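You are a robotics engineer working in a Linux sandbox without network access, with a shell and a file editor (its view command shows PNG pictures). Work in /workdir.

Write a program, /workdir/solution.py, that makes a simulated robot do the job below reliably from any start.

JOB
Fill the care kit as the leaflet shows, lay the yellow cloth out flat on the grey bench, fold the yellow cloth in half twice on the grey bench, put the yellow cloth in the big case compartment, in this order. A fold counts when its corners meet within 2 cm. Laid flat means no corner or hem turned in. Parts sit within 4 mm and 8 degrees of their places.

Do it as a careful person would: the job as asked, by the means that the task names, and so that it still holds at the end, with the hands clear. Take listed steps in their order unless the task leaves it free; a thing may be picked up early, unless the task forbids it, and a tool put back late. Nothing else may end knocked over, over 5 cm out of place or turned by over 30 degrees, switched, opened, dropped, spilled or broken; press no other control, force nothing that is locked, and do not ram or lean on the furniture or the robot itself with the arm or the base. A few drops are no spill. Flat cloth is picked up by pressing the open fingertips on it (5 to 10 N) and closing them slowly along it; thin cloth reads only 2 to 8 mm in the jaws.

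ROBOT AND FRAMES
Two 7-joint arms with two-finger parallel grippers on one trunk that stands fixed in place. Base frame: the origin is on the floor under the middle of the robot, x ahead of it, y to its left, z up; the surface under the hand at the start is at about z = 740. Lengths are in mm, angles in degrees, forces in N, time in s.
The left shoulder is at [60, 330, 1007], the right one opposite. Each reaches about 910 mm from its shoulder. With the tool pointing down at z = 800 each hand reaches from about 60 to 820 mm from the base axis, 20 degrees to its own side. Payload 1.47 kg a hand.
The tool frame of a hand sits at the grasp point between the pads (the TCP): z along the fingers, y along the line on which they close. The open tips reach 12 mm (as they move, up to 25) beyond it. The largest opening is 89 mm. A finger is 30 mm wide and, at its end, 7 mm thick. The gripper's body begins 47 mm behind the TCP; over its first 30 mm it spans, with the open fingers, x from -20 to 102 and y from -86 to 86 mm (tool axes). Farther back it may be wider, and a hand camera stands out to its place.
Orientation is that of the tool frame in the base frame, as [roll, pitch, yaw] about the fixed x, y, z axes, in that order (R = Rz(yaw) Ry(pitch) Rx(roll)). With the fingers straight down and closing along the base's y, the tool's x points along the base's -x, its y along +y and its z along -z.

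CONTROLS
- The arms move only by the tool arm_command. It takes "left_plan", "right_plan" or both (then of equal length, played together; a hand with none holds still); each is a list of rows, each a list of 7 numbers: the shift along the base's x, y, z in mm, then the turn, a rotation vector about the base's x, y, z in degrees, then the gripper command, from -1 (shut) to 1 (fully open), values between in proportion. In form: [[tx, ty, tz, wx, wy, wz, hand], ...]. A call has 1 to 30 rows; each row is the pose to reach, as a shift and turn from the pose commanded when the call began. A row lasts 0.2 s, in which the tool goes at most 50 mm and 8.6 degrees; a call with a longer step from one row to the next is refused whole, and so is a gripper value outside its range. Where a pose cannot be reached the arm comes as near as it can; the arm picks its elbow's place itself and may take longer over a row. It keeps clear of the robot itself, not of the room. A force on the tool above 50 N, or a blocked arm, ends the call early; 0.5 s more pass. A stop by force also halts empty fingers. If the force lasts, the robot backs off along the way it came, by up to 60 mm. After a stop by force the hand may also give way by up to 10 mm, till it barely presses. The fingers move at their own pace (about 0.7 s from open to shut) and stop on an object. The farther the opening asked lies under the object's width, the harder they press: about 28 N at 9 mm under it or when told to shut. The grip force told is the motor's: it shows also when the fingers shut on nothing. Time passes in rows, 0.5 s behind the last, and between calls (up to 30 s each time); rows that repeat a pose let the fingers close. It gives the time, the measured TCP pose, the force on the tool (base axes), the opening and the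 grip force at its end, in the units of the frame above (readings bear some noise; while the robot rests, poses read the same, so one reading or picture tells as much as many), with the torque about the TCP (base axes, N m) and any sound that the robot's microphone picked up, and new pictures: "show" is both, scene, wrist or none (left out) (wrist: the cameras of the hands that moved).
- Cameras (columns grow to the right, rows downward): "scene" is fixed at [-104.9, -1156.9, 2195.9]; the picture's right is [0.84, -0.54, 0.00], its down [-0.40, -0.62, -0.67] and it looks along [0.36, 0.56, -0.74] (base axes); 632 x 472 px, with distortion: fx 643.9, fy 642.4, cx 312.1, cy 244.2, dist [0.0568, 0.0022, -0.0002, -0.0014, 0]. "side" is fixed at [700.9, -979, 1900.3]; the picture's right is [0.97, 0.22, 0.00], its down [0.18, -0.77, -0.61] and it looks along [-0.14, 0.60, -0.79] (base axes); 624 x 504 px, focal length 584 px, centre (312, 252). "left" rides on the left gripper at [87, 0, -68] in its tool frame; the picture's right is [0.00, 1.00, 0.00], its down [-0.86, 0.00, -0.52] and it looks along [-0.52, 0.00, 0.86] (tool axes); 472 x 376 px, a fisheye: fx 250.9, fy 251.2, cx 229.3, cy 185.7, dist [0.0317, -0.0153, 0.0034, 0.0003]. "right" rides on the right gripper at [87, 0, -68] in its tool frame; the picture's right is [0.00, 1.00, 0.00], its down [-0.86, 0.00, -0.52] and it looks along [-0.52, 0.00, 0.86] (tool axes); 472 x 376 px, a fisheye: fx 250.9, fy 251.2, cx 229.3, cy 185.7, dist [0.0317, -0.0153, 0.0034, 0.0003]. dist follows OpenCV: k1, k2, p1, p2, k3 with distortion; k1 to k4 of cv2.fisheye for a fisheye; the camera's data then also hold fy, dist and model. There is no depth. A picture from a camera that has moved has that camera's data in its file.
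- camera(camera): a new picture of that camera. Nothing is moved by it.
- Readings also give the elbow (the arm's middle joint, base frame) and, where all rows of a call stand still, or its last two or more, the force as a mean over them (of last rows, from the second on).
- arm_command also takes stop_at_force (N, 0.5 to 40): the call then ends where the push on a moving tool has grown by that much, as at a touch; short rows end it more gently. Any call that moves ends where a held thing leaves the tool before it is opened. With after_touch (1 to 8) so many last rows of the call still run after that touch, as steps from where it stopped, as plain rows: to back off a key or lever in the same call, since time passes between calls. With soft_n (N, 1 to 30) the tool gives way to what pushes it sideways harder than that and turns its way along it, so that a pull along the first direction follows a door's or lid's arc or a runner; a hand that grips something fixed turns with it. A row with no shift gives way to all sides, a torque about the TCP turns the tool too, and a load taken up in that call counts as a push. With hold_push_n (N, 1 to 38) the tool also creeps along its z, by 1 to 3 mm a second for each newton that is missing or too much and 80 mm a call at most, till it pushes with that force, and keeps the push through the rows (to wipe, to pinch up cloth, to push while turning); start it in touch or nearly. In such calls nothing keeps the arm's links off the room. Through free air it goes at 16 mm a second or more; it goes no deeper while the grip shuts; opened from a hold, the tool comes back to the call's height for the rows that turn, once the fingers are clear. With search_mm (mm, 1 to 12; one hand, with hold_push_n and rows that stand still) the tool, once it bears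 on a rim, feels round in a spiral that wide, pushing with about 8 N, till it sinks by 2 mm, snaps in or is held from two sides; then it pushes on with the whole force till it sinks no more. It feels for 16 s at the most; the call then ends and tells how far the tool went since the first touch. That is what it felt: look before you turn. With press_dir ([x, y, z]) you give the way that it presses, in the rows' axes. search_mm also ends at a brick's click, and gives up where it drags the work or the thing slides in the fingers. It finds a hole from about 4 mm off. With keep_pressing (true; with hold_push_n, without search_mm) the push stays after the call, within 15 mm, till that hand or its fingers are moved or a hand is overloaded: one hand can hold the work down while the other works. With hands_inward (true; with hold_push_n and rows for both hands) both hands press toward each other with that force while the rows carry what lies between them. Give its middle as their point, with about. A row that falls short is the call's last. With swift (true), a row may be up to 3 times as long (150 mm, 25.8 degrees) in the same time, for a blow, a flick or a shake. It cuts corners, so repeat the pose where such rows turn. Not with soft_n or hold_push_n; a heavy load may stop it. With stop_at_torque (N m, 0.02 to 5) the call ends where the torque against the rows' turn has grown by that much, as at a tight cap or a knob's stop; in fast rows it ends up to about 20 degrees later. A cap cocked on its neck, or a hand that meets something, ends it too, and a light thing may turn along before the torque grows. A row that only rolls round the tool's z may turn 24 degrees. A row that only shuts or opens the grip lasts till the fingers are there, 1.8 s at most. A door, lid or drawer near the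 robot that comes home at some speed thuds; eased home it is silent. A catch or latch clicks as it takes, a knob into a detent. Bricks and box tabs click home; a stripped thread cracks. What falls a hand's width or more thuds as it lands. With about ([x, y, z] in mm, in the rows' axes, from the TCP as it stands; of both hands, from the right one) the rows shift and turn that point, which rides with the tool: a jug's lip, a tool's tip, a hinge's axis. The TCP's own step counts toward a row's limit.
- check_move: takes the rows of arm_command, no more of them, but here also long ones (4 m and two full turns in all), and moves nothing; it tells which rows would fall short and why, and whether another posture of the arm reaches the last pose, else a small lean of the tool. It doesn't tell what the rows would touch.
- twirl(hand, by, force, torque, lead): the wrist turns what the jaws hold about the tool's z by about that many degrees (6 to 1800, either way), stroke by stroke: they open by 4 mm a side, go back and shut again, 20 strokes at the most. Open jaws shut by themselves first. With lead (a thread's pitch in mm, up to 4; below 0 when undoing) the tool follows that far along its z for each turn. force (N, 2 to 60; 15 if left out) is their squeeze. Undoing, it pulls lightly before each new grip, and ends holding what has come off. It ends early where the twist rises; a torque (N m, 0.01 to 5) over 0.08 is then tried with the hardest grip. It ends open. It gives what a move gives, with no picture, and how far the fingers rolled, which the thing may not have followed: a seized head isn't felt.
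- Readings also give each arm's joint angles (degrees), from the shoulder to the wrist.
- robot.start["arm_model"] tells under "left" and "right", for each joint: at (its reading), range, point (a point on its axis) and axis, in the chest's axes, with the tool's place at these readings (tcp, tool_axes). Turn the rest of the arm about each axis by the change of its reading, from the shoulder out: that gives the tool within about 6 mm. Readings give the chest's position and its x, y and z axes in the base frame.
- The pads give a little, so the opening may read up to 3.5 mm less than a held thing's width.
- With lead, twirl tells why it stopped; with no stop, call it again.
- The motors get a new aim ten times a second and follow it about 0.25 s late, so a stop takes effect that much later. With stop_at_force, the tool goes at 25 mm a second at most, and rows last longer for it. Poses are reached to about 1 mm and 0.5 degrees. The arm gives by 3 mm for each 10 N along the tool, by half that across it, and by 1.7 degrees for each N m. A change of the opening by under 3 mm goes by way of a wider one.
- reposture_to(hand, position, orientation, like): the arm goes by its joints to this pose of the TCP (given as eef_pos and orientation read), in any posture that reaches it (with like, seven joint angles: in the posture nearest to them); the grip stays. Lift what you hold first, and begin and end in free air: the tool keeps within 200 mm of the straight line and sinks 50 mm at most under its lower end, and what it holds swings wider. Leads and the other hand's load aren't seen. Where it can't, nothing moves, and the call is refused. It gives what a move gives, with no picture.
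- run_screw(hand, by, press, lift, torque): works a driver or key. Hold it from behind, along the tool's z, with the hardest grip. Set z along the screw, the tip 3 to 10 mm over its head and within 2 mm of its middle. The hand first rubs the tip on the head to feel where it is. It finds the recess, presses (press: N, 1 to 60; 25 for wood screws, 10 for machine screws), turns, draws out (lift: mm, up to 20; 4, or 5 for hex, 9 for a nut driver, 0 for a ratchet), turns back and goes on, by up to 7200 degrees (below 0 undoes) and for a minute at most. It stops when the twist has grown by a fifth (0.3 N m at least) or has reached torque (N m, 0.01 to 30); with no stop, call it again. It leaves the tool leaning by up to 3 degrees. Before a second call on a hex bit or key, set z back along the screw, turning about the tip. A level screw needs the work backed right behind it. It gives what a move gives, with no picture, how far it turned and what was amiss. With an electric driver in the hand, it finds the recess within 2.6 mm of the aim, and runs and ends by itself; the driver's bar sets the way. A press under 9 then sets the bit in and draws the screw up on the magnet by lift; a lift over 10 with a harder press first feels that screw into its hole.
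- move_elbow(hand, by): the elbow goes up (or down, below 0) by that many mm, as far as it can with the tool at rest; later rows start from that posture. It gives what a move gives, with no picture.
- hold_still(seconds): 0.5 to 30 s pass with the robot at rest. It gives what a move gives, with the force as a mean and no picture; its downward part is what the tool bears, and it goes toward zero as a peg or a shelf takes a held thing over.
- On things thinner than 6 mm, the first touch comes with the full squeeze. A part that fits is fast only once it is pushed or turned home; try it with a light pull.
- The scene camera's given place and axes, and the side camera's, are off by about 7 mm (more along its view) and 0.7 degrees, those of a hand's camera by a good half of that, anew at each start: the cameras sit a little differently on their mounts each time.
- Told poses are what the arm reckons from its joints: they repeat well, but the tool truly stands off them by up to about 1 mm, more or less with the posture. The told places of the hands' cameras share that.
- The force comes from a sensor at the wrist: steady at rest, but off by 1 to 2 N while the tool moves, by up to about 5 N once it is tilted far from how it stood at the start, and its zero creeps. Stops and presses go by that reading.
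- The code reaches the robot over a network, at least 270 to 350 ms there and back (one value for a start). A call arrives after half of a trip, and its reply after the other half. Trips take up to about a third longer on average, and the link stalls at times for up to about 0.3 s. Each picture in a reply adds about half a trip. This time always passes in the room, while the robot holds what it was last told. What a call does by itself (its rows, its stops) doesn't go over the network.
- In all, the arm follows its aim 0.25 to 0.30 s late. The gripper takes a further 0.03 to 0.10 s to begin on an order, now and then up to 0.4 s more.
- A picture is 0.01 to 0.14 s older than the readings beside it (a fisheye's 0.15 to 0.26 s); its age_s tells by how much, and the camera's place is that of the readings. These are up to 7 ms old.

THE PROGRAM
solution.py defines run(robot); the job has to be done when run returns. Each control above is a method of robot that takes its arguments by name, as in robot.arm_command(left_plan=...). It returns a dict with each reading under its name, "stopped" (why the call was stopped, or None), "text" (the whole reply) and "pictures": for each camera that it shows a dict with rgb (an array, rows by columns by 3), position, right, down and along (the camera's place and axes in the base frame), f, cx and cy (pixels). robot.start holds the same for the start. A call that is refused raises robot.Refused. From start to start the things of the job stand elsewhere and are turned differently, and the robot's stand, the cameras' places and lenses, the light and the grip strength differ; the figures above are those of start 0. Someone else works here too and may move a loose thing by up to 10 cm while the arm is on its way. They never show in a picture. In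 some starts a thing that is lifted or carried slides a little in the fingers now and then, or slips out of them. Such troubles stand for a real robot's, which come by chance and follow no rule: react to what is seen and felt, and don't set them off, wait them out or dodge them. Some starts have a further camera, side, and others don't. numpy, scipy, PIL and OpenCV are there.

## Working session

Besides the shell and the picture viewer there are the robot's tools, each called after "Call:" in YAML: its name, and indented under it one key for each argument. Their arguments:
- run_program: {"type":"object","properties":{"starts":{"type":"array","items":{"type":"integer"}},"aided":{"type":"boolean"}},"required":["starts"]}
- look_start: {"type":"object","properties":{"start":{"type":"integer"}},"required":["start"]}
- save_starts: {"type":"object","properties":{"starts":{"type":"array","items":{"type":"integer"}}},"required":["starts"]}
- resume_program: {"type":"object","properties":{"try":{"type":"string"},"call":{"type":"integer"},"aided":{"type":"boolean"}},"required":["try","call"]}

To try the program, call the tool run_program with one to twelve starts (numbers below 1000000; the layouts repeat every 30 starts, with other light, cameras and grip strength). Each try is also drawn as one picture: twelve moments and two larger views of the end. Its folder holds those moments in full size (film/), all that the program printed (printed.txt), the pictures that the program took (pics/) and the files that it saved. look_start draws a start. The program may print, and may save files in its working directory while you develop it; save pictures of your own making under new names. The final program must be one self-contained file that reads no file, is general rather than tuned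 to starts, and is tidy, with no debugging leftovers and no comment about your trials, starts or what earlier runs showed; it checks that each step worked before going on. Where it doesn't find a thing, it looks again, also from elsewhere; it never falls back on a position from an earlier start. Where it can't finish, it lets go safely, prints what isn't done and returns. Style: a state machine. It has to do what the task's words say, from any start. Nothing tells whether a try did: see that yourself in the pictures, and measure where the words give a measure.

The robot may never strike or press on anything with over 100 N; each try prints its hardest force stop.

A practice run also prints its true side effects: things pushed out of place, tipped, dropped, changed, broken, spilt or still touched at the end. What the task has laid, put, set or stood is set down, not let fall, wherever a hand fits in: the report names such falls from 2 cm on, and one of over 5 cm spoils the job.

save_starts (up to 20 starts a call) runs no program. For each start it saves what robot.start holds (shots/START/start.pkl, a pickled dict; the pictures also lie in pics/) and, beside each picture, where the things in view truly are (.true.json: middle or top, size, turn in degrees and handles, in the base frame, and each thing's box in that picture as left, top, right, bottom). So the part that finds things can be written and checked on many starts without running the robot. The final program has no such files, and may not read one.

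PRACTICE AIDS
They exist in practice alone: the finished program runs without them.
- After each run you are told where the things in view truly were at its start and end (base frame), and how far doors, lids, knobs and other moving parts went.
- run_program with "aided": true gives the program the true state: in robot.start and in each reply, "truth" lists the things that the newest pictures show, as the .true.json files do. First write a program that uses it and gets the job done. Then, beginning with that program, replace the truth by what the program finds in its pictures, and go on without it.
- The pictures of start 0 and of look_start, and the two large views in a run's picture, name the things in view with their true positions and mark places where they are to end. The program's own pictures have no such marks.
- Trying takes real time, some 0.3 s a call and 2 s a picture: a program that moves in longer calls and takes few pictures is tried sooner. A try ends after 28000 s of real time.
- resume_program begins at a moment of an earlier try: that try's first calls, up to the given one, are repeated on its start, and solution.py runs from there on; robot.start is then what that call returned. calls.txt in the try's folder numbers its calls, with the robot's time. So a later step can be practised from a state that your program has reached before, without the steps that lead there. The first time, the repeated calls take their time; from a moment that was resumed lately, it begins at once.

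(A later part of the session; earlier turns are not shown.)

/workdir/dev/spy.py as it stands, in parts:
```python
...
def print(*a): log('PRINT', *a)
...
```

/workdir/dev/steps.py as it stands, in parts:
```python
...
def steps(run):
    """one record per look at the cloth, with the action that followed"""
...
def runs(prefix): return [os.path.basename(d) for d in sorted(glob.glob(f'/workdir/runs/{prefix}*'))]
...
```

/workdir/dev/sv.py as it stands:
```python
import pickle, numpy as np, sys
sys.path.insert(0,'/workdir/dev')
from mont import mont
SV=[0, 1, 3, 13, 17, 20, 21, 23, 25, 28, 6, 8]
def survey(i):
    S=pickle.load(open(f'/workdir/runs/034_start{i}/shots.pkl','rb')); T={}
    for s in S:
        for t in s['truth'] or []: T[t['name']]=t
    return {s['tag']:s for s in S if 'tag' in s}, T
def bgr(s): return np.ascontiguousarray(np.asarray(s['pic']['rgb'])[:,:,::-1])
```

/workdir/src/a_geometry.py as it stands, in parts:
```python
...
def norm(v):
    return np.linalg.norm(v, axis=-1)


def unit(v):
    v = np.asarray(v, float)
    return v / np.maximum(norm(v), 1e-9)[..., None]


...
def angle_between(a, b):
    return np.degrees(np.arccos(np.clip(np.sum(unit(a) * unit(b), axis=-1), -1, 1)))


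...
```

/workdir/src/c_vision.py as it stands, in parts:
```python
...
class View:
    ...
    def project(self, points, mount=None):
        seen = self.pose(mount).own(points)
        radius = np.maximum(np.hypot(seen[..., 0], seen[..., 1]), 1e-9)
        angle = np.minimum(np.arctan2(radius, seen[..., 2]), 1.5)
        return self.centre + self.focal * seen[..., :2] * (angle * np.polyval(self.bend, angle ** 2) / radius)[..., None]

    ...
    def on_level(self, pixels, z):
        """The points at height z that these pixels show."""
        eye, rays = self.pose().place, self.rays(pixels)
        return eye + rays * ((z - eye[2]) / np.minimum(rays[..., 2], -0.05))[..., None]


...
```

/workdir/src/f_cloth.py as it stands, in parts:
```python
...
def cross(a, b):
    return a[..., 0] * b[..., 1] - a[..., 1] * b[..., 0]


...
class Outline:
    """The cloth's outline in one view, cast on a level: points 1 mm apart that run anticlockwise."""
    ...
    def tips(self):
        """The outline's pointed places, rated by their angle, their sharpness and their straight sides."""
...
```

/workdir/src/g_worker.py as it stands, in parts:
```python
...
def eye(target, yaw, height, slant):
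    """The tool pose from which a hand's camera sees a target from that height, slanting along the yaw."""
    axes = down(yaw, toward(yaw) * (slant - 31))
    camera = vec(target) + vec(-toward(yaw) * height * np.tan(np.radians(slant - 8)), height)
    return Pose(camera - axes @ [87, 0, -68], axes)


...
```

View /workdir/v/a.png

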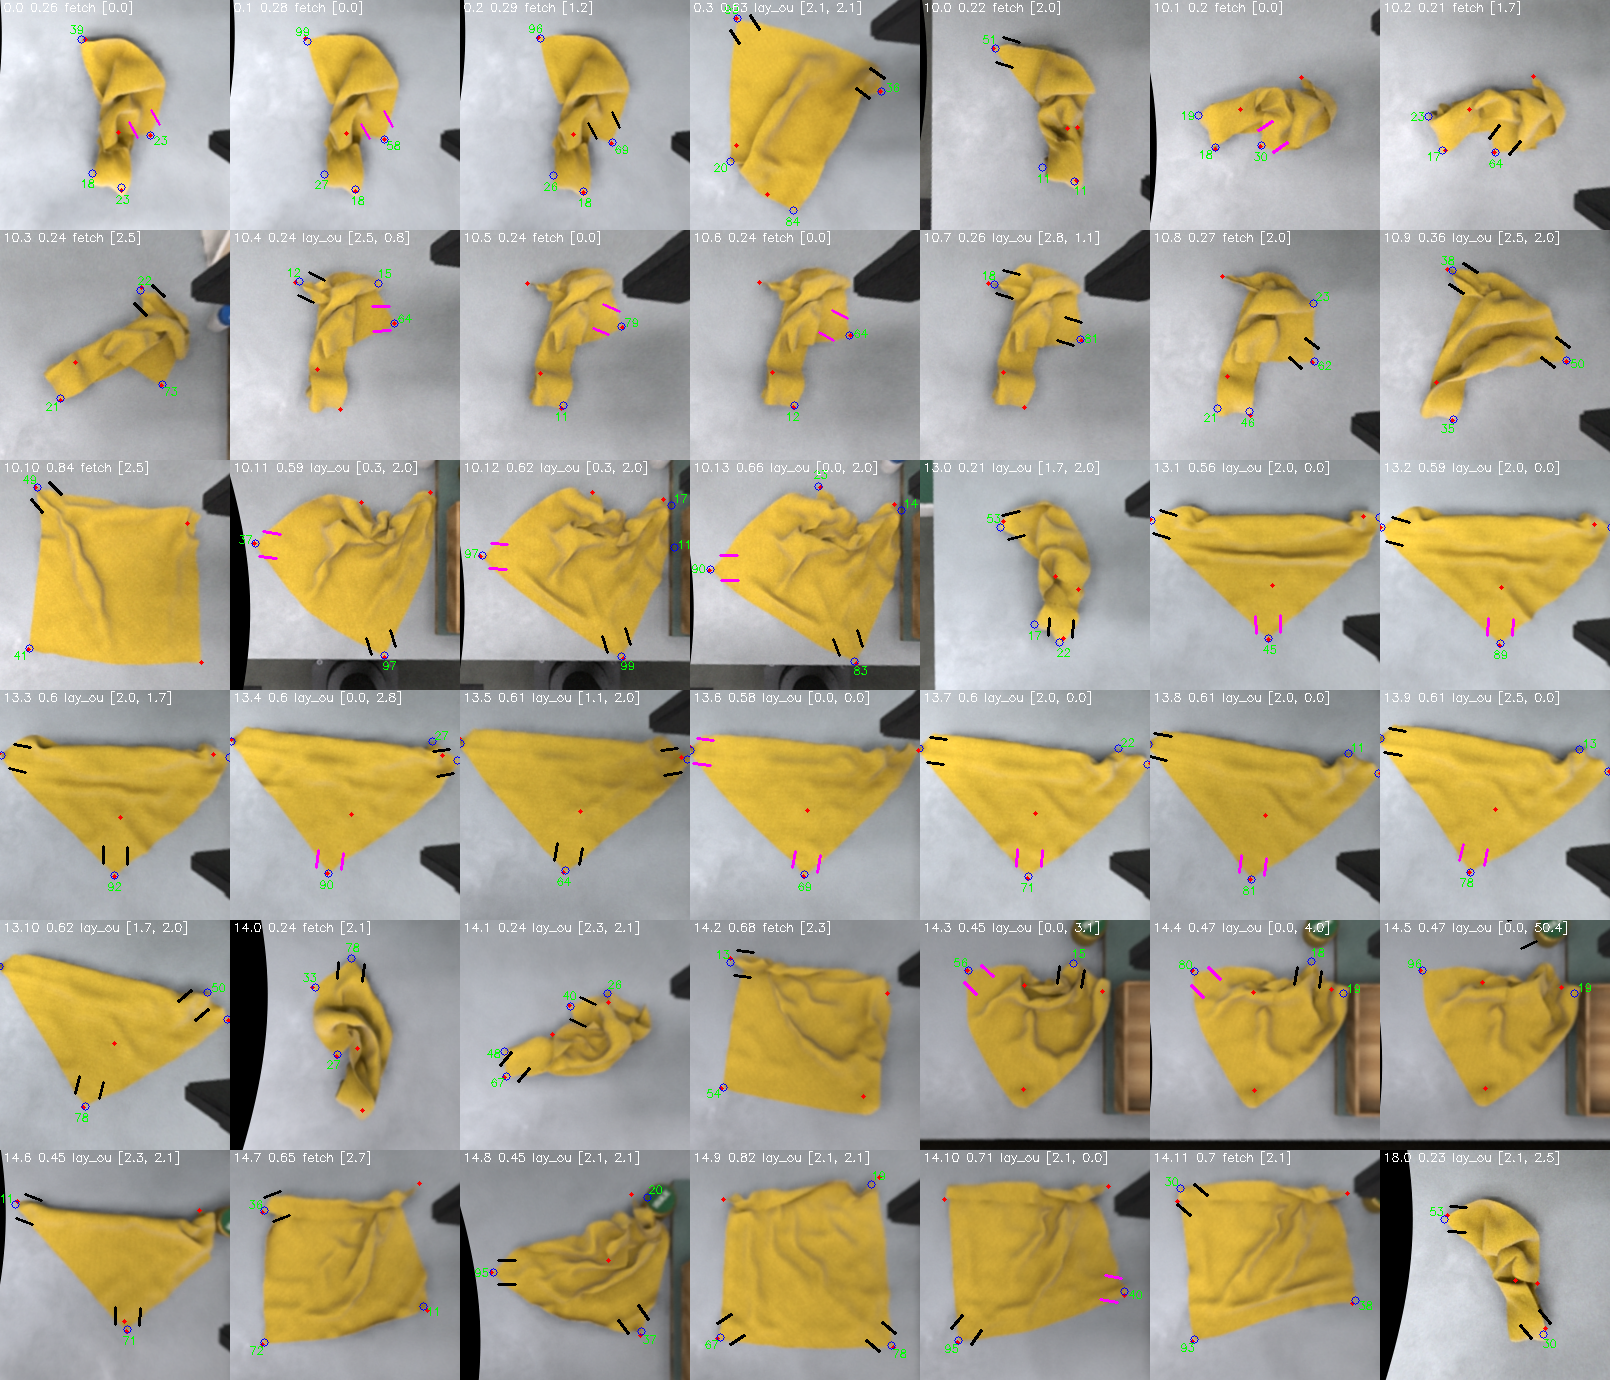

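```bash
cd /workdir; export OMP_NUM_THREADS=1; cat dev/env.py; cat > dev/t6.py <<'EOF'
exec(open('/workdir/dev/steps.py').read().split("if __name__")[0])
R = [r for run in runs('044') for r in steps(run)]
rows=[]
for r in R:
    O=[Outline(v,742,lambda p: p[1]>-120) for v in r['views']]
    if not all(o.area for o in O): continue
    T=[o.tips() for o in O]; base=unit(O[1].eye[:2]-O[0].eye[:2])
    for k,c in enumerate(np.array(r['truth']['own_corners'],float)):
        m=[]
        for o,v,t in zip(O,r['views'],T):
            p=v.on_level(v.project(c),742)[:2]; b=min(t,key=lambda q:norm(q.place-p),default=None)
            m.append((b,b.place-p) if b and norm(b.place-p)<12 else None)
        if all(m) and min(m[0][0].merit,m[1][0].merit)>0.6:
            s=m[0][0].place-m[1][0].place
            rows.append((int(r['run'][9:]),r['n'],k,c[2],s@base,cross(base,s),*m[0][1],*m[1][1],m[0][0].merit,m[1][0].merit, c[1]-O[0].eye[1]))
rows=np.array(rows); np.set_printoptions(suppress=True,precision=1,linewidth=150)
for s in np.unique(rows[:,0]):
    q=rows[(rows[:,0]==s)&(rows[:,3]<744)]
    print(int(s),len(q),'par',np.percentile(q[:,4],[0,50,100]),'cross',np.percentile(q[:,5],[0,50,100]),'err',q[:,6:10].mean(0),q[:,6:10].std(0))
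print(rows[rows[:,0]==0]); print(rows[rows[:,0]==13])
EOF
python3 dev/t6.py; cat runs/044_start0/log.txt | sed -n '/STATE lay_out/,$p' | sed -n '1,45p' | cut -c1-230
```

```text
import sys, glob, os
sys.path.insert(0,'/workdir/dev')
for f in sorted(glob.glob('/workdir/src/*.py')): exec(compile(open(f).read(), f, 'exec'))
from sv import *
np.set_printoptions(precision=2, suppress=True, linewidth=200)
def view_of(s, cam):
    r = s['readings']; h = s['name']
    return View(s['pic'], cam, Pose(r[h + '_eef_pos'], Rotation.from_euler('xyz', r[h + '_orientation'], degrees=True).as_matrix()), r[h + '_width'])
def case_of(T):
    b = T['big case compartment']['top']; return level_pose(b[0], b[1] - 63, 782, 0)
def draw(im, px, col=(0, 255, 0), k=1):
    for p in np.reshape(px, (-1, 2)): cv2.circle(im, (int((p[0] + .5) * k * 16 - 8), int((p[1] + .5) * k * 16 - 8)), 10, col, -1, cv2.LINE_AA, 4)
def true_pose(t):
    return Pose(t['centre'], turn([0, 0, t['yaw']])) if t['tilt'] == 0 else None
def crop(v, c, half=48, n=300, pts=None):
    eye = v.pose().place; d = unit(c - eye); r = unit(np.cross(d, UP)); u = np.cross(r, d)
    g = np.linspace(-half, half, n); P = c + g[None, :, None] * r - g[:, None, None] * u
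    im = np.clip(sample(v.rgb, v.project(P)), 0, 255).astype(np.uint8)[:, :, ::-1].copy()
    if pts is not None:
        q = pts - eye; q = q * (norm(c - eye) / (q @ d))[:, None] + eye - c
        draw(im, (np.stack([q @ r, -q @ u], 1) + half) / (2 * half) * (n - 1))
    return im
def level(z): return lambda p: vec((p.place[2] - z) / 0.05, p.axes[:2, 2] / 0.0005)
def calibrated(i, tags=('c0', 'c1', 'c2', 'first', 'p0', 'p2')):
    S, T = survey(i); cam = Camera(); view_of(S['first'], cam); case = Case(); C = case_of(T)
    V = [view_of(S[t], cam) for t in tags]
    C, q = fit_to_edges(case, C, V, level(782), (14, 8), True); case.open_pockets = PARTS
    C, q = fit_to_edges(case, C, V, level(782), (4, 2, 2), True)
    return S, T, cam, C, q
def shots_of(run):
    S = pickle.load(open(f'/workdir/runs/{run}/shots.pkl', 'rb')); cams = {h: Camera() for h in HANDS}
    return S, cams
def grid(ims, n=4):
    h = max(i.shape[0] for i in ims); w = max(i.shape[1] for i in ims)
    ims = [np.pad(i, ((0, h - i.shape[0]), (0, w - i.shape[1]), (0, 0))) for i in ims]; ims += [ims[0] * 0] * (-len(ims) % n)
    cv2.imwrite('/workdir/v/a.png', np.vstack([np.hstack(ims[k:k + n]) for k in range(0, len(ims), n)]))
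def shot_after(run, pattern, nth=0, back=True):
    """number of the last shot taken before the nth log line with that pattern"""
    import re
    last, hits = None, []
    for l in open(f'/workdir/runs/{run}/log.txt'):
        m = re.search(r'shot(\d+)', l)
        if m: last = int(m.group(1))
        if re.search(pattern, l): hits.append(last)
    return hits[nth]
0 7 par [-3.1 -2.1  6.2] cross [-1.  -0.4  0.2] err [ 1.1 -1.8  0.6 -1.6] [3.6 3.7 2.3 3.8]
2 26 par [-2.8 -1.4 -0.1] cross [-1.6 -0.6  0.3] err [-0.6 -0.3 -0.4 -0.2] [2.2 2.7 2.  2.8]
3 5 par [-2.1 -0.5  2.3] cross [-0.4  0.5  0.8] err [-0.5 -2.2  0.6 -2.7] [1.5 1.  2.1 0.8]
5 7 par [-4.1 -1.6  2. ] cross [0.2 0.6 1.3] err [ 1.2 -2.5  1.5 -2.2] [2.2 0.9 1.9 1. ]
6 11 par [-3.7 -2.4 -1.7] cross [0.1 0.3 1.2] err [ 3.4 -3.3  2.1 -2.9] [2.5 1.6 2.3 1.7]
8 18 par [-2.5 -1.8 -0.8] cross [-0.7 -0.   0.9] err [ 1.2 -1.1  1.4 -1.1] [2.8 2.  2.9 2.1]
10 9 par [-1.9 -1.  -0.8] cross [-3.4 -0.8  0.8] err [ 1.6 -0.1  1.  -1. ] [0.9 1.6 1.1 1.8]
13 9 par [-2.2 -1.5 -1.2] cross [0.3 1.  1.4] err [ 1.7 -2.1  2.5 -2.5] [0.9 0.6 1.3 0.8]
14 8 par [-0.8 -0.4  1.5] cross [-0.7 -0.   1. ] err [ 0.7 -3.4  0.9 -3.4] [1.3 0.7 2.  0.6]
18 3 par [-3.3 -2.1 -1.4] cross [-0.2 -0.1  0. ] err [4.7 4.2 2.3 4.1] [0.7 4.4 0.8 4.3]
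21 3 par [-3.2 -2.1 -1.9] cross [-0.9 -0.7 -0.4] err [ 1.6 -0.1  2.6 -0. ] [0.6 0.3 1.2 0.4]
25 10 par [-1.9 -1.   0.1] cross [-1.6  0.1  0.7] err [-1.2 -0.6 -1.7 -0.7] [1.5 2.6 1.1 2.3]
[[   0.     0.     2.   741.     6.2   -0.2    5.8    6.9   -0.8    7.1    0.6    0.7   -0.8]
 [   0.     1.     2.   741.    -3.1   -0.5   -3.5   -3.8   -0.8   -3.3    1.     1.    21.5]
 [   0.     2.     2.   741.    -2.4   -0.4   -3.    -4.    -1.    -3.6    1.     0.9   18.9]
 [   0.     2.     3.   741.    -2.7   -1.     0.7   -1.1    3.1   -0.2    0.7    0.7 -112.1]
 [   0.     3.     2.   741.    -1.8   -0.6   -1.4   -2.6   -2.7   -3.2    1.     1.    18. ]
 [   0.     4.     1.   741.    -2.     0.2    4.6   -4.3    3.    -4.1    0.6    0.6   51.9]
 [   0.     5.     1.   741.    -2.1   -0.2    4.8   -3.9    3.1   -4.1    0.6    0.6   53.8]
 [   0.     5.     2.   745.    -0.6   -0.4   -0.7   -5.1   -2.6   -5.5    0.6    0.6   68.8]
 [   0.     7.     2.   745.    -0.8   -0.9   -0.7   -4.7   -2.7   -5.5    0.7    0.6   69.3]
 [   0.     8.     2.   745.    -0.5   -0.6   -0.7   -4.8   -2.3   -5.4    0.6    0.7   69.1]]
[[ 13.    1.    2.  741.   -1.6   1.1  -0.2  -1.6   0.9  -2.8   0.6   0.6 128. ]
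 [ 13.    2.    1.  743.   -1.2   0.3   2.1  -1.8   3.7  -2.    0.9   0.9 -80.2]
 [ 13.    3.    1.  744.   -0.6   1.4   2.2  -1.1   3.6  -2.5   0.9   0.9 -74.3]
 [ 13.    3.    2.  755.    2.4   1.2  -5.2  -2.1  -2.3  -3.3   0.9   0.8 126.7]
 [ 13.    4.    1.  742.   -1.3   1.2   0.6  -2.    1.9  -3.2   0.9   0.9 -50.2]
 [ 13.    6.    1.  741.   -1.9   0.9   2.5  -1.7   1.   -0.8   0.7   0.7 -77. ]
 [ 13.    7.    1.  741.   -2.2   0.7   2.4  -1.3   4.3  -2.    0.7   0.7 -68.2]
 [ 13.    7.    2.  757.    2.    0.3  -6.7  -2.5  -2.6  -2.8   0.7   0.7 125.8]
 [ 13.    8.    1.  741.   -1.4   1.1   2.2  -1.7   3.3  -2.9   0.8   0.8 -56.9]
 [ 13.    8.    2.  758.    2.9   0.   -7.4  -1.4  -3.6  -1.4   0.8   0.7 125.1]
 [ 13.    9.    1.  741.   -1.5   0.9   2.3  -2.2   3.3  -3.1   0.8   0.8 -39.8]
 [ 13.   10.    1.  741.   -2.    1.    2.2  -2.7   3.8  -3.7   0.8   0.8 -31.9]
 [ 13.   11.    1.  741.   -1.2   1.4   1.5  -3.5   0.7  -2.1   0.6   0.7   4.4]]
STATE lay_out
  #88 [240.9 r11] arm_com   L [521.0, 210.5, 910.0] y-127 j7 41 w38.1 F[0.2, 0.5, -0.6] R [519.6, -138.4, 910.5] y132 j7 29 w38.4 F[-0.4, 0.1, 0.2] 
  #89 [244.5 r6] arm_com   L [605.2, 147.1, 844.0] y-145 j7 25 w38.1 F[0.5, 0.4, -0.2] R [510.8, -76.1, 843.5] y54 j7 111 w38.4 F[0.1, 0.0, 0.4] 
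  #90 [245.9 r3] arm_com   L [605.8, 148.5, 789.7] y-145 j7 25 w38.1 F[0.5, 0.3, -0.1] R [510.6, -76.3, 789.1] y54 j7 111 w38.4 F[0.0, 0.3, 0.6] 
  #91 [247.5 r5] arm_com   L [605.3, 147.9, 766.8] y-145 j7 24 w38.1 F[0.4, 0.6, -0.3] R [509.6, -75.5, 767.6] y54 j7 110 w38.4 F[-0.3, 0.0, 0.3] 
  #92 [255.6 r50] arm_com   L [607.0, 147.0, 766.7] y-145 j7 24 w2.1 F[-0.3, 0.2, 7.3] R [511.1, -75.1, 766.0] y54 j7 110 w2.4 F[-1.0, 1.1, 6.9] 
  #93 [257.1 r11] arm_com   L [605.4, 147.6, 784.3] y-145 j7 24 w2.1 F[0.2, 0.7, -0.4] R [509.4, -76.3, 783.2] y54 j7 110 w2.1 F[-0.2, -0.1, -0.1] 
   > pinch [('left', [606.0, 148.0], 2.1), ('right', [510.0, -76.0], 2.1)] cpu0.1
  #94 [261.0 r32] arm_com   L [430.5, 140.8, 875.6] y-135 j7 44 w2.1 F[0.2, 0.6, -0.1] R [430.3, -102.1, 875.0] y135 j7 30 w2.1 F[-0.1, 0.4, 0.0] 
  #95 [262.7 r11] arm_com   L [429.6, 148.6, 875.5] y-135 j7 44 w2.1 F[0.3, -0.4, -0.6] R [430.5, -108.4, 875.2] y135 j7 29 w2.1 F[-0.2, 1.2, 0.2] stopped in row 4 (right hand): the force on the tool changed by as much as 
  #96 [266.5 r26] arm_com   L [225.4, 145.1, 1069.6] y-135 j7 52 w2.1 F[0.1, 0.3, -0.3] R [224.9, -107.0, 1069.6] y135 j7 43 w2.1 F[-0.3, -0.1, -0.1] 
  #97 [271.0 r34] arm_com   L [564.5, 144.4, 768.9] y-135 j7 34 w2.1 F[-0.1, 0.5, -0.4] R [564.7, -105.6, 769.3] y135 j7 28 w2.1 F[-0.1, 0.1, 0.6] 
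  #98 [275.4 r23] arm_com   L [564.5, 144.1, 765.0] y-135 j7 33 w50.4 F[-0.7, 0.5, 3.8] R [564.8, -105.4, 763.9] y135 j7 28 w50.7 F[-0.6, -0.1, 4.3] 
  #99 [277.2 r7] arm_com   L [564.0, 144.4, 803.4] y-135 j7 35 w50.4 F[0.0, 0.7, -0.3] R [564.8, -105.4, 802.0] y135 j7 29 w50.4 F[-0.4, 0.0, 0.2] 
STATE judge_cloth
  #100 [280.2 r5] arm_com   R [398.8, -361.5, 1000.2] y135 j7 -1 w50.4 F[-0.2, -0.3, 0.1] 
  #101 [283.3 r4] arm_com   L [494.8, 27.8, 1036.1] y-90 j7 102 w88.8 F[0.1, 0.5, -0.3] 
  #102 [None r2] camera left shot28 
  #103 [286.3 r4] arm_com   L [344.7, 27.4, 1036.8] y-90 j7 109 w88.8 F[0.5, 0.7, -0.2] 
  #104 [None r3] camera left shot29 
   > see_cloth f0 cover 0.84 whole True len [287, 282, 273, 301] rag 13.5 clip 10.5 quad [[281, 145], [294, -142], [574, -107], [581, 166]] tips (579,161,742):0.61 (285,146,742):0.60
        TRUE 0.84 z772 [[307, -119, 741], [280, 150, 741], [579, 165, 745], [585, -112, 746]] GAPS  cpu0.1
STATE choose_step
STATE choose_corners
STATE lay_out
  #105 [294.0 r11] arm_com   L [366.6, 220.2, 877.1] y134 j7 -44 w38.1 F[0.1, 0.8, -0.1] R [497.5, 51.7, 876.4] y-135 j7 -38 w38.4 F[-0.2, -0.3, 0.0] 
  #106 [295.8 r3] arm_com   L [310.3, 139.3, 848.2] y134 j7 -33 w38.1 F[0.1, 0.8, -0.2] R [560.7, 143.9, 844.5] y-135 j7 -24 w38.4 F[0.0, -0.4, 0.0]  left hand out of reach, approached as far as the arm can: row 3 (row 3: the arm 
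PRINT lay_out: the left hand fell short
STATE recover
  #107 [296.9 r2] arm_com   L [309.7, 139.4, 880.5] y134 j7 -33 w38.1 F[-0.2, 0.2, -0.2] R [561.1, 143.5, 880.6] y-135 j7 -22 w38.4 F[-0.2, 0.4, 0.0] 
STATE find_cloth
  #108 [300.6 r6] arm_com   R [399.9, -359.8, 1000.5] y-135 j7 -86 w38.4 F[-0.2, 0.4, 0.2] 
  #109 [305.9 r7] arm_com   L [430.3, 157.3, 1036.3] y-90 j7 86 w88.5 F[0.0, 0.5, -0.3] 
  #110 [None r3] camera left shot30 
  #111 [308.7 r4] arm_com   L [580.1, 157.9, 1036.4] y-90 j7 86 w88.5 F[0.3, 0.5, 0.1] 
  #112 [None r2] camera left shot31 
  #113 [311.6 r4] arm_com   L [495.4, 25.9, 1036.3] y-90 j7 100 w88.5 F[0.2, 0.3, -0.5] 
  #114 [None r2] camera left shot32 
  #115 [314.4 r3] arm_com   L [346.3, 26.0, 1037.1] y-90 j7 105 w88.5 F[0.3, 0.6, -0.4] 
  #116 [None r2] camera left shot33 
   > see_cloth f0 cover 0.84 whole True len [286, 282, 274, 301] rag 12.0 clip 9.5 quad [[281, 145], [294, -141], [573, -108], [581, 166]] tips (579,160,742):0.64 (285,146,742):0.62
        TRUE 0.84 z772 [[307, -119, 741], [280, 150, 741], [579, 165, 745], [585, -112, 746]] GAPS  cpu0.1
STATE choose_step
STATE choose_corners
STATE lay_out
```

```bash
cd /workdir; export OMP_NUM_THREADS=1; cat > dev/t7.py <<'EOF'
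exec(open('/workdir/dev/steps.py').read().split("if __name__")[0])
R = [r for p in sys.argv[1].split(',') for run in runs(p) for r in steps(run)]
from collections import defaultdict
D=defaultdict(list)
for r in R:
    if r['act'] not in ('fetch','lay_out') or not r['w']: continue
    C=np.array(r['truth']['own_corners'],float)
    O=Outline(r['views'][1],742,lambda p: p[1]>-120)
    if not O.area: continue
    T=O.tips()
    for h,(p,y,w) in r['spots'].items():
        k=np.argmin(norm(C[:,:2]-p[:2])); d=norm(C[k,:2]-p[:2])
        t=min(T,key=lambda t:norm(t.place-p[:2]),default=None)
        if t is None or norm(t.place-p[:2])>50: continue
        a=angle_between(O.points[(t.along+30)%len(O.points)]-t.place,O.points[t.along-30]-t.place)
        D[(k if d<45 else -1,'narrow' if a<72 else 'square')].append(f"{r['w'][h]}{'^' if C[k,2]>747 else ''}")
for k in sorted(D): print(k,' '.join(D[k]))
EOF
python3 dev/t7.py 044; grep -n "def pinch" -A22 dev/c.py | head -50; grep -l "resum" runs/0[0-2]*/printed.txt 2>/dev/null | head; head -3 runs/025*/calls.txt | cut -c1-200; ls runs/025*
```

```text
(-1, 'narrow') 4.0
(-1, 'square') 2.0 2.1 3.1 2.1 2.9^ 1.9
(np.int64(0), 'narrow') 2.3 2.1^ 2.4 2.9 2.1 6.3
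(np.int64(0), 'square') 2.0 2.0 2.0 2.0 2.8 2.0 2.3 2.1 2.1 2.1 2.5 2.1 2.5 2.1 2.5^ 1.9 2.4 1.9 1.9 1.9 1.9 3.1 2.4 4.8 2.9 0.0 2.1 2.1 2.1 2.1 2.1 2.1 2.4 2.2 2.9 2.5 2.5 2.1 2.1 2.1 2.2 2.2 1.9^ 1.9 1.9 1.9
(np.int64(1), 'narrow') 2.3 2.0 2.8
(np.int64(1), 'square') 0.3 0.3 0.0 0.0 0.0 1.7 0.0 1.1 0.0 0.0 0.0 0.0 1.7 0.0 0.0 2.7 2.1 2.1 0.0 0.0 0.0 1.1 2.4 2.9 2.9^ 2.9^ 2.4^ 0.0 0.0 1.2^ 2.0 2.7 1.5^ 0.0 1.4 2.2 1.4 2.2 0.0 0.0 1.0 1.8 0.0 0.0 0.0 0.0 0.0 0.0
(np.int64(2), 'narrow') 2.0 2.5 2.5 2.9^ 2.4 1.9^ 2.5 3.6 2.4
(np.int64(2), 'square') 2.1 2.5 2.8 2.5 1.7 2.0 2.0 2.0^ 0.0^ 2.0^ 2.0^ 2.5^ 2.1 2.1 2.5^ 2.5^ 2.9^ 2.9 1.9^ 2.1 2.1 2.0 2.0 2.0 2.0 2.0 0.0 2.2 2.2 2.2 2.2 2.4 2.1 2.1 2.8^ 11.9^ 1.9 1.9 2.2 3.3
(np.int64(3), 'narrow') 2.1^ 2.0^ 2.1
(np.int64(3), 'square') 0.0 0.0 1.2 2.1 0.0 1.7 0.8 0.0 0.0 1.1 2.0 2.0 2.1 2.1 0.0 2.1 2.9 2.1 0.0 0.0 0.0 1.3 0.0 0.0 0.0 1.3 0.0 0.0 1.9 0.0^ 1.9^ 2.1 0.0 0.0 0.0 0.0 1.5 2.0 4.1^ 2.4^ 0.0 2.2^ 2.2^ 1.8 1.8^ 0.0 0.0 0.0 0.7 0.0 0.0
44:def pinch(a, spots, w=40, push=7, thick=1, shift=(0, 0)):
45-    approach(a, spots, w, thick)
46-    press(a, spots, push, 0, shift, per=8 if thick == 1 else 6)
47-    return lift(a, spots)
48-def carry(a, way, half, b, yaws, out=0, **k):
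49-    """way: list of (middle of the fingertips, lean vector)"""
50-    legs = {}
51-    for h, s in SIDE.items():
52-        legs[h] = []
53-        for m, lean in way:
54-            R = down(yaws[h], vec(lean) - s * toward(b) * (out if h == 'left' else 0))
55-            legs[h].append((vec(m) + vec(toward(b), 0) * half * s - 25 * R[:, 2], R))
56-    a.go(**legs, **k)
57-def lay(a, L, end, u, tilt, thick, floor=740, clear=20, drag=25, stretch=False, yaws=None, out=0, show=None, lean0=0):
58-    m, b, half = line(a); b2 = b + wrap(bearing(u) + 90 - b, 180)
59-    yaws = yaws or {h: yaw_and_lean(a.tool(h))[0] + b2 - b for h in HANDS}
60-    top = floor + L; s = end - u * (L + drag); z = -u * tilt * lean0
61-    a.go(step=25, **{h: [(vec(a.place(h)[:2], top + 25 + clear if L < 200 else 880), None)] for h in HANDS})
62-    if stretch: half = min(half, 115)
63-    carry(a, [(vec(s - u * 15, top + clear), z)], half, b2, yaws, step=30, wait=2, out=out, **({'show': show} if show else {}))
64-    if show: log('HANG', (np.mean([a.place(h)[2] for h in HANDS]) - 25 - corners()[:, 2]).astype(int).tolist())
65-    if stretch:
66-        a.move(step=4, stop_at_force=1.5, **{h: [(a.place(h) + vec(toward(b2), 0) * sd * (165 - half), None)] for h, sd in SIDE.items()})
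1 2.1 s reposture_to
2 7.1 s arm_command
3 11.5 s arm_command
calls.txt
film
film.png
log.txt
pics
printed.txt
shots.pkl
solution.py
```

```bash
cd /workdir; grep -h "out of reach" runs/044_start*/log.txt | cut -c1-520 | awk 'NR==1||NR>6'; cat src/e_grips.py | sed -n 1,75p; cat dev/mock3.py
```

```text
  #106 [295.8 r3] arm_com   L [310.3, 139.3, 848.2] y134 j7 -33 w38.1 F[0.1, 0.8, -0.2] R [560.7, 143.9, 844.5] y-135 j7 -24 w38.4 F[0.0, -0.4, 0.0]  left hand out of reach, approached as far as the arm can: row 3 (row 3: the arm would meet the other arm; short by 15.0 mm and 0.0 degrees)


# --------------------------------------------------------------------- grips

END_GRIP = 28.0


def hand_points(*openings):
    """Points all over a hand at these openings, in its tool axes: those of the fingers, and the others."""
    fingers = surface([box for opening in openings for box in hand_boxes(opening)[:4]], 8)
    return fingers, surface(hand_boxes(max(openings))[4:], 22)


def gap_between(one, one_opening, other, other_opening):
    """How far apart two hands are at these poses."""
    points = other.own(one(np.vstack(hand_points(one_opening))))[:, None]
    low, high = hand_boxes(other_opening).transpose(1, 0, 2)
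    return outside_by(np.maximum(low - points, points - high)).min()


class Room:
    """Tells where a hand fits in among the things on the bench, and where its arm reaches."""

    def __init__(self, ground, model):
        self.ground, self.model = ground, model
        self.tight, self.snug, self.wide = (ground.widened(by) for by in (2, 6, 12))

    def cost(self, places, axes, openings, steepest):
        """What speaks against each of many tool poses; infinite where one is impossible."""
        tilt = angle_between(axes[:, :, 2], -UP)
        wrist = places - 247 * axes[:, :, 2] - self.model.shoulder
        twist = abs(wrap(bearing(-axes[:, :, 0].T) - bearing(wrist.T)))
        cost = 2.5 * (tilt / steepest) ** 2 + np.maximum(norm(wrist) - 660, 0) / 30 + np.maximum(70 - twist, 0) / 60
        outward = np.sum(axes[:, :2, 2] * unit(wrist[:, :2]), -1)
        cost += 4 * np.maximum(outward - 0.45, 0)
        cost[(tilt > steepest + 0.5) | (norm(wrist) > 715) | (outward > 0.72)] = np.inf
        left = np.isfinite(cost)
        fingers, others = (points @ axes[left].transpose(0, 2, 1) + places[left, None] for points in hand_points(*openings))
        on_the_way = others - 45 * axes[left, None, :, 2]
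        for ground, points, least, penalty in ((self.tight, fingers, 1.0, np.inf), (self.snug, fingers, 1.0, 1.0),
                                               (self.wide, fingers, 1.0, 0.3), (self.wide, fingers, 3.0, 0.3),
                                               (self.snug, others, 4.0, np.inf), (self.wide, others, 10.0, 0.7),
                                               (self.snug, on_the_way, 4.0, np.inf)):
            cost[left] += np.where(ground.clearance(points).min(1, initial=np.inf) < least, penalty, 0)
        return cost

    def reaches(self, pose):
        """Whether the arm can take that pose, with its links clear of everything."""
        joints = self.model.posture(pose.place, pose.axes)
        if joints is None or joints[5] < 20:
            return False
        elbow, forearm, wrist = self.model.forward(joints)[2][3:6]
        links = np.vstack([np.linspace(elbow, forearm, 8), np.linspace(forearm, wrist, 4)])
        return self.wide.clearance(links[:, None] + 50 * np.vstack([np.eye(3), -np.eye(3)])).min() > 10


def grips_on(part, side=1):
    """Ways to hold a part across its width, from its top's side (1) or its bottom's (-1):
    the tool's pose in the part's frame, and what speaks against it."""
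    radii, heights = part.profile[1:-1].T
    widest = [z for z in np.arange(heights[0], heights[-1]) if np.interp(z, heights, radii) > part.radius - 1.2]
    tip, grips = tip_reach(2 * part.radius), []
    for pitch, rise, depth, slide in product(range(-90, 91, 15), (4, 14, 19, 28), (1, 8), (0, -22, 22) if part.stretch else (0,)):
        axes = turn([0, pitch, 0]) @ down(0)
        fingertips = vec(slide + depth * axes[0, 2], 0, rise + 15 * abs(axes[0, 2]) - part.half_height)
        grip = Pose(axes=np.diag([1, side, side])) @ Pose(fingertips - tip * axes[:, 2], axes)
        line = grip.own([[slide, 0, z] for z in widest])
        contact = np.sum((abs(line[:, 0]) < 15) & (line[:, 2] < tip) & (line[:, 2] > tip - 35))
        if contact >= 8 and grip.own(part.rims)[:, 2].min() > -41 and (pitch or depth == 1):
            grips.append((grip, max(20 - contact, 0) / 10 + abs(slide) / 30 + (pitch != 0) * (8 - depth) / 14))
    return grips


def end_grips_on(part, rolls):
    """Ways to hold a long part near one end, from the sides that these turns about its length bring up."""
"""Kinematic stand-in for the cloth states"""
exec(open('/workdir/dev/mock2.py').read().split('for i in map')[0].replace('or 2 * JOB[0].move.part.radius', 'or 2.0'))
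SHAPE = [None]
def fake(poly, eye):
    o = Outline.__new__(Outline); poly = np.array(poly, float)
    if cv2.contourArea(np.float32(poly), True) < 0: poly = poly[::-1]
    o.points = ndimage.gaussian_filter1d(np.vstack([np.linspace(a, b, int(norm(b - a)), endpoint=False) for a, b in zip(poly, np.roll(poly, -1, 0))]), 2, axis=0, mode='wrap')
    o.seen = np.ones(len(o.points), bool); o.eye = eye; o.z = 742; o.area = cv2.contourArea(np.float32(poly)); return o
ClothWorker.outline = lambda s, v, z: fake(SHAPE[0], v.hand_pose([87, 0, -68]))
rect = lambda m, a, b: [vec(m) + vec(x * a, y * b) / 2 for x, y in ((-1, -1), (1, -1), (1, 1), (-1, 1))]
def hook(name, shape):
    f = getattr(ClothStates, name)
    def g(s):
        r = f(s); SHAPE[0] = shape(s); return r
    g.__name__ = name; setattr(ClothStates, name, g)
def fetched(s):
    P = np.array(SHAPE[0]); k = np.argmin(norm(P - s.spots['left'].place[:2])); p = s.arms.place('left')[:2]
    P[k] = p + 20 * unit(p - P.mean(0)); return P
hook('fetch_corner', fetched); hook('lay_out', lambda s: rect(s.zone - [135, 0], 300, 290)); hook('smooth_cloth', lambda s: rect(s.goal, 312, 312 if s.smoothings > 1 else 295))
hook('fold_once', lambda s: rect(s.goal, 156, 312)); hook('slide_strip', lambda s: rect(s.goal, 156, 312)); hook('fold_again', lambda s: rect(s.goal, 156, 156)); hook('turn_packet', lambda s: rect(s.goal, 156, 156))
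for arg in sys.argv[1:]:
    i, *d = map(int, arg.split(',')); d = vec(d or [0, 0])
    LOG = open(f'/tmp/mock_log{i}.txt', 'w'); T = truth(i); b = T['big case compartment']['top']; C = level_pose(b[0] + d[0], b[1] - 63 + d[1], 782, 0)
    c = np.array(T['yellow cloth']['own_corners'], float)[:, :2] + d; n = unit(left_of(c[3] - c[2]))
    SHAPE[0] = [c[2], (c[2] + c[3]) / 2 + n * 70, c[3], (c[3] + c[0]) / 2 + [15, 25], c[0], c[0] + [-15, 20], c[0] + [-10, 45], c[0] + [10, 60], (c[0] + c[2]) / 2 + [30, 10]]
    Case.seek = lambda *a: (C, 1.0); L = Pose(*FOUND[i]['leaflet']) if i in FOUND and not d.any() else C @ Pose([320, 30, -42]); Leaflet.seek = lambda *a: (L, 1.0)
    Part.seek = lambda s, *a: (C @ s.seat(), 1.0)
    bench_end = lambda v, start, out: start[0] - C.place[0] + 153 if out[0] else C.place[1] + 845 - start[1]
    m = Mock(i); t = time.time(); _print = lambda *a: None; run(m); LOG.close()
    lines = open(f'/tmp/mock_log{i}.txt').read().split('\n')
    sys.stdout.write(f'{arg} {C.place[:2].round()} rows {m.rows} cpu {time.time()-t:.0f} ' + ' | '.join(l[6:90] if 'CRASH' not in l else '\n'.join(lines[k:k+24]) for k, l in enumerate(lines) if 'PRINT' in l) + ' ' + ' '.join(l[6:12] for l in lines if l.startswith(('STATE fe', 'STATE lay', 'STATE sm'))) + ' ' + ''.join(l[l.index('zone'):][:17] for l in lines if 'zone' in l)[:17] + '\n'); sys.stdout.flush()
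```

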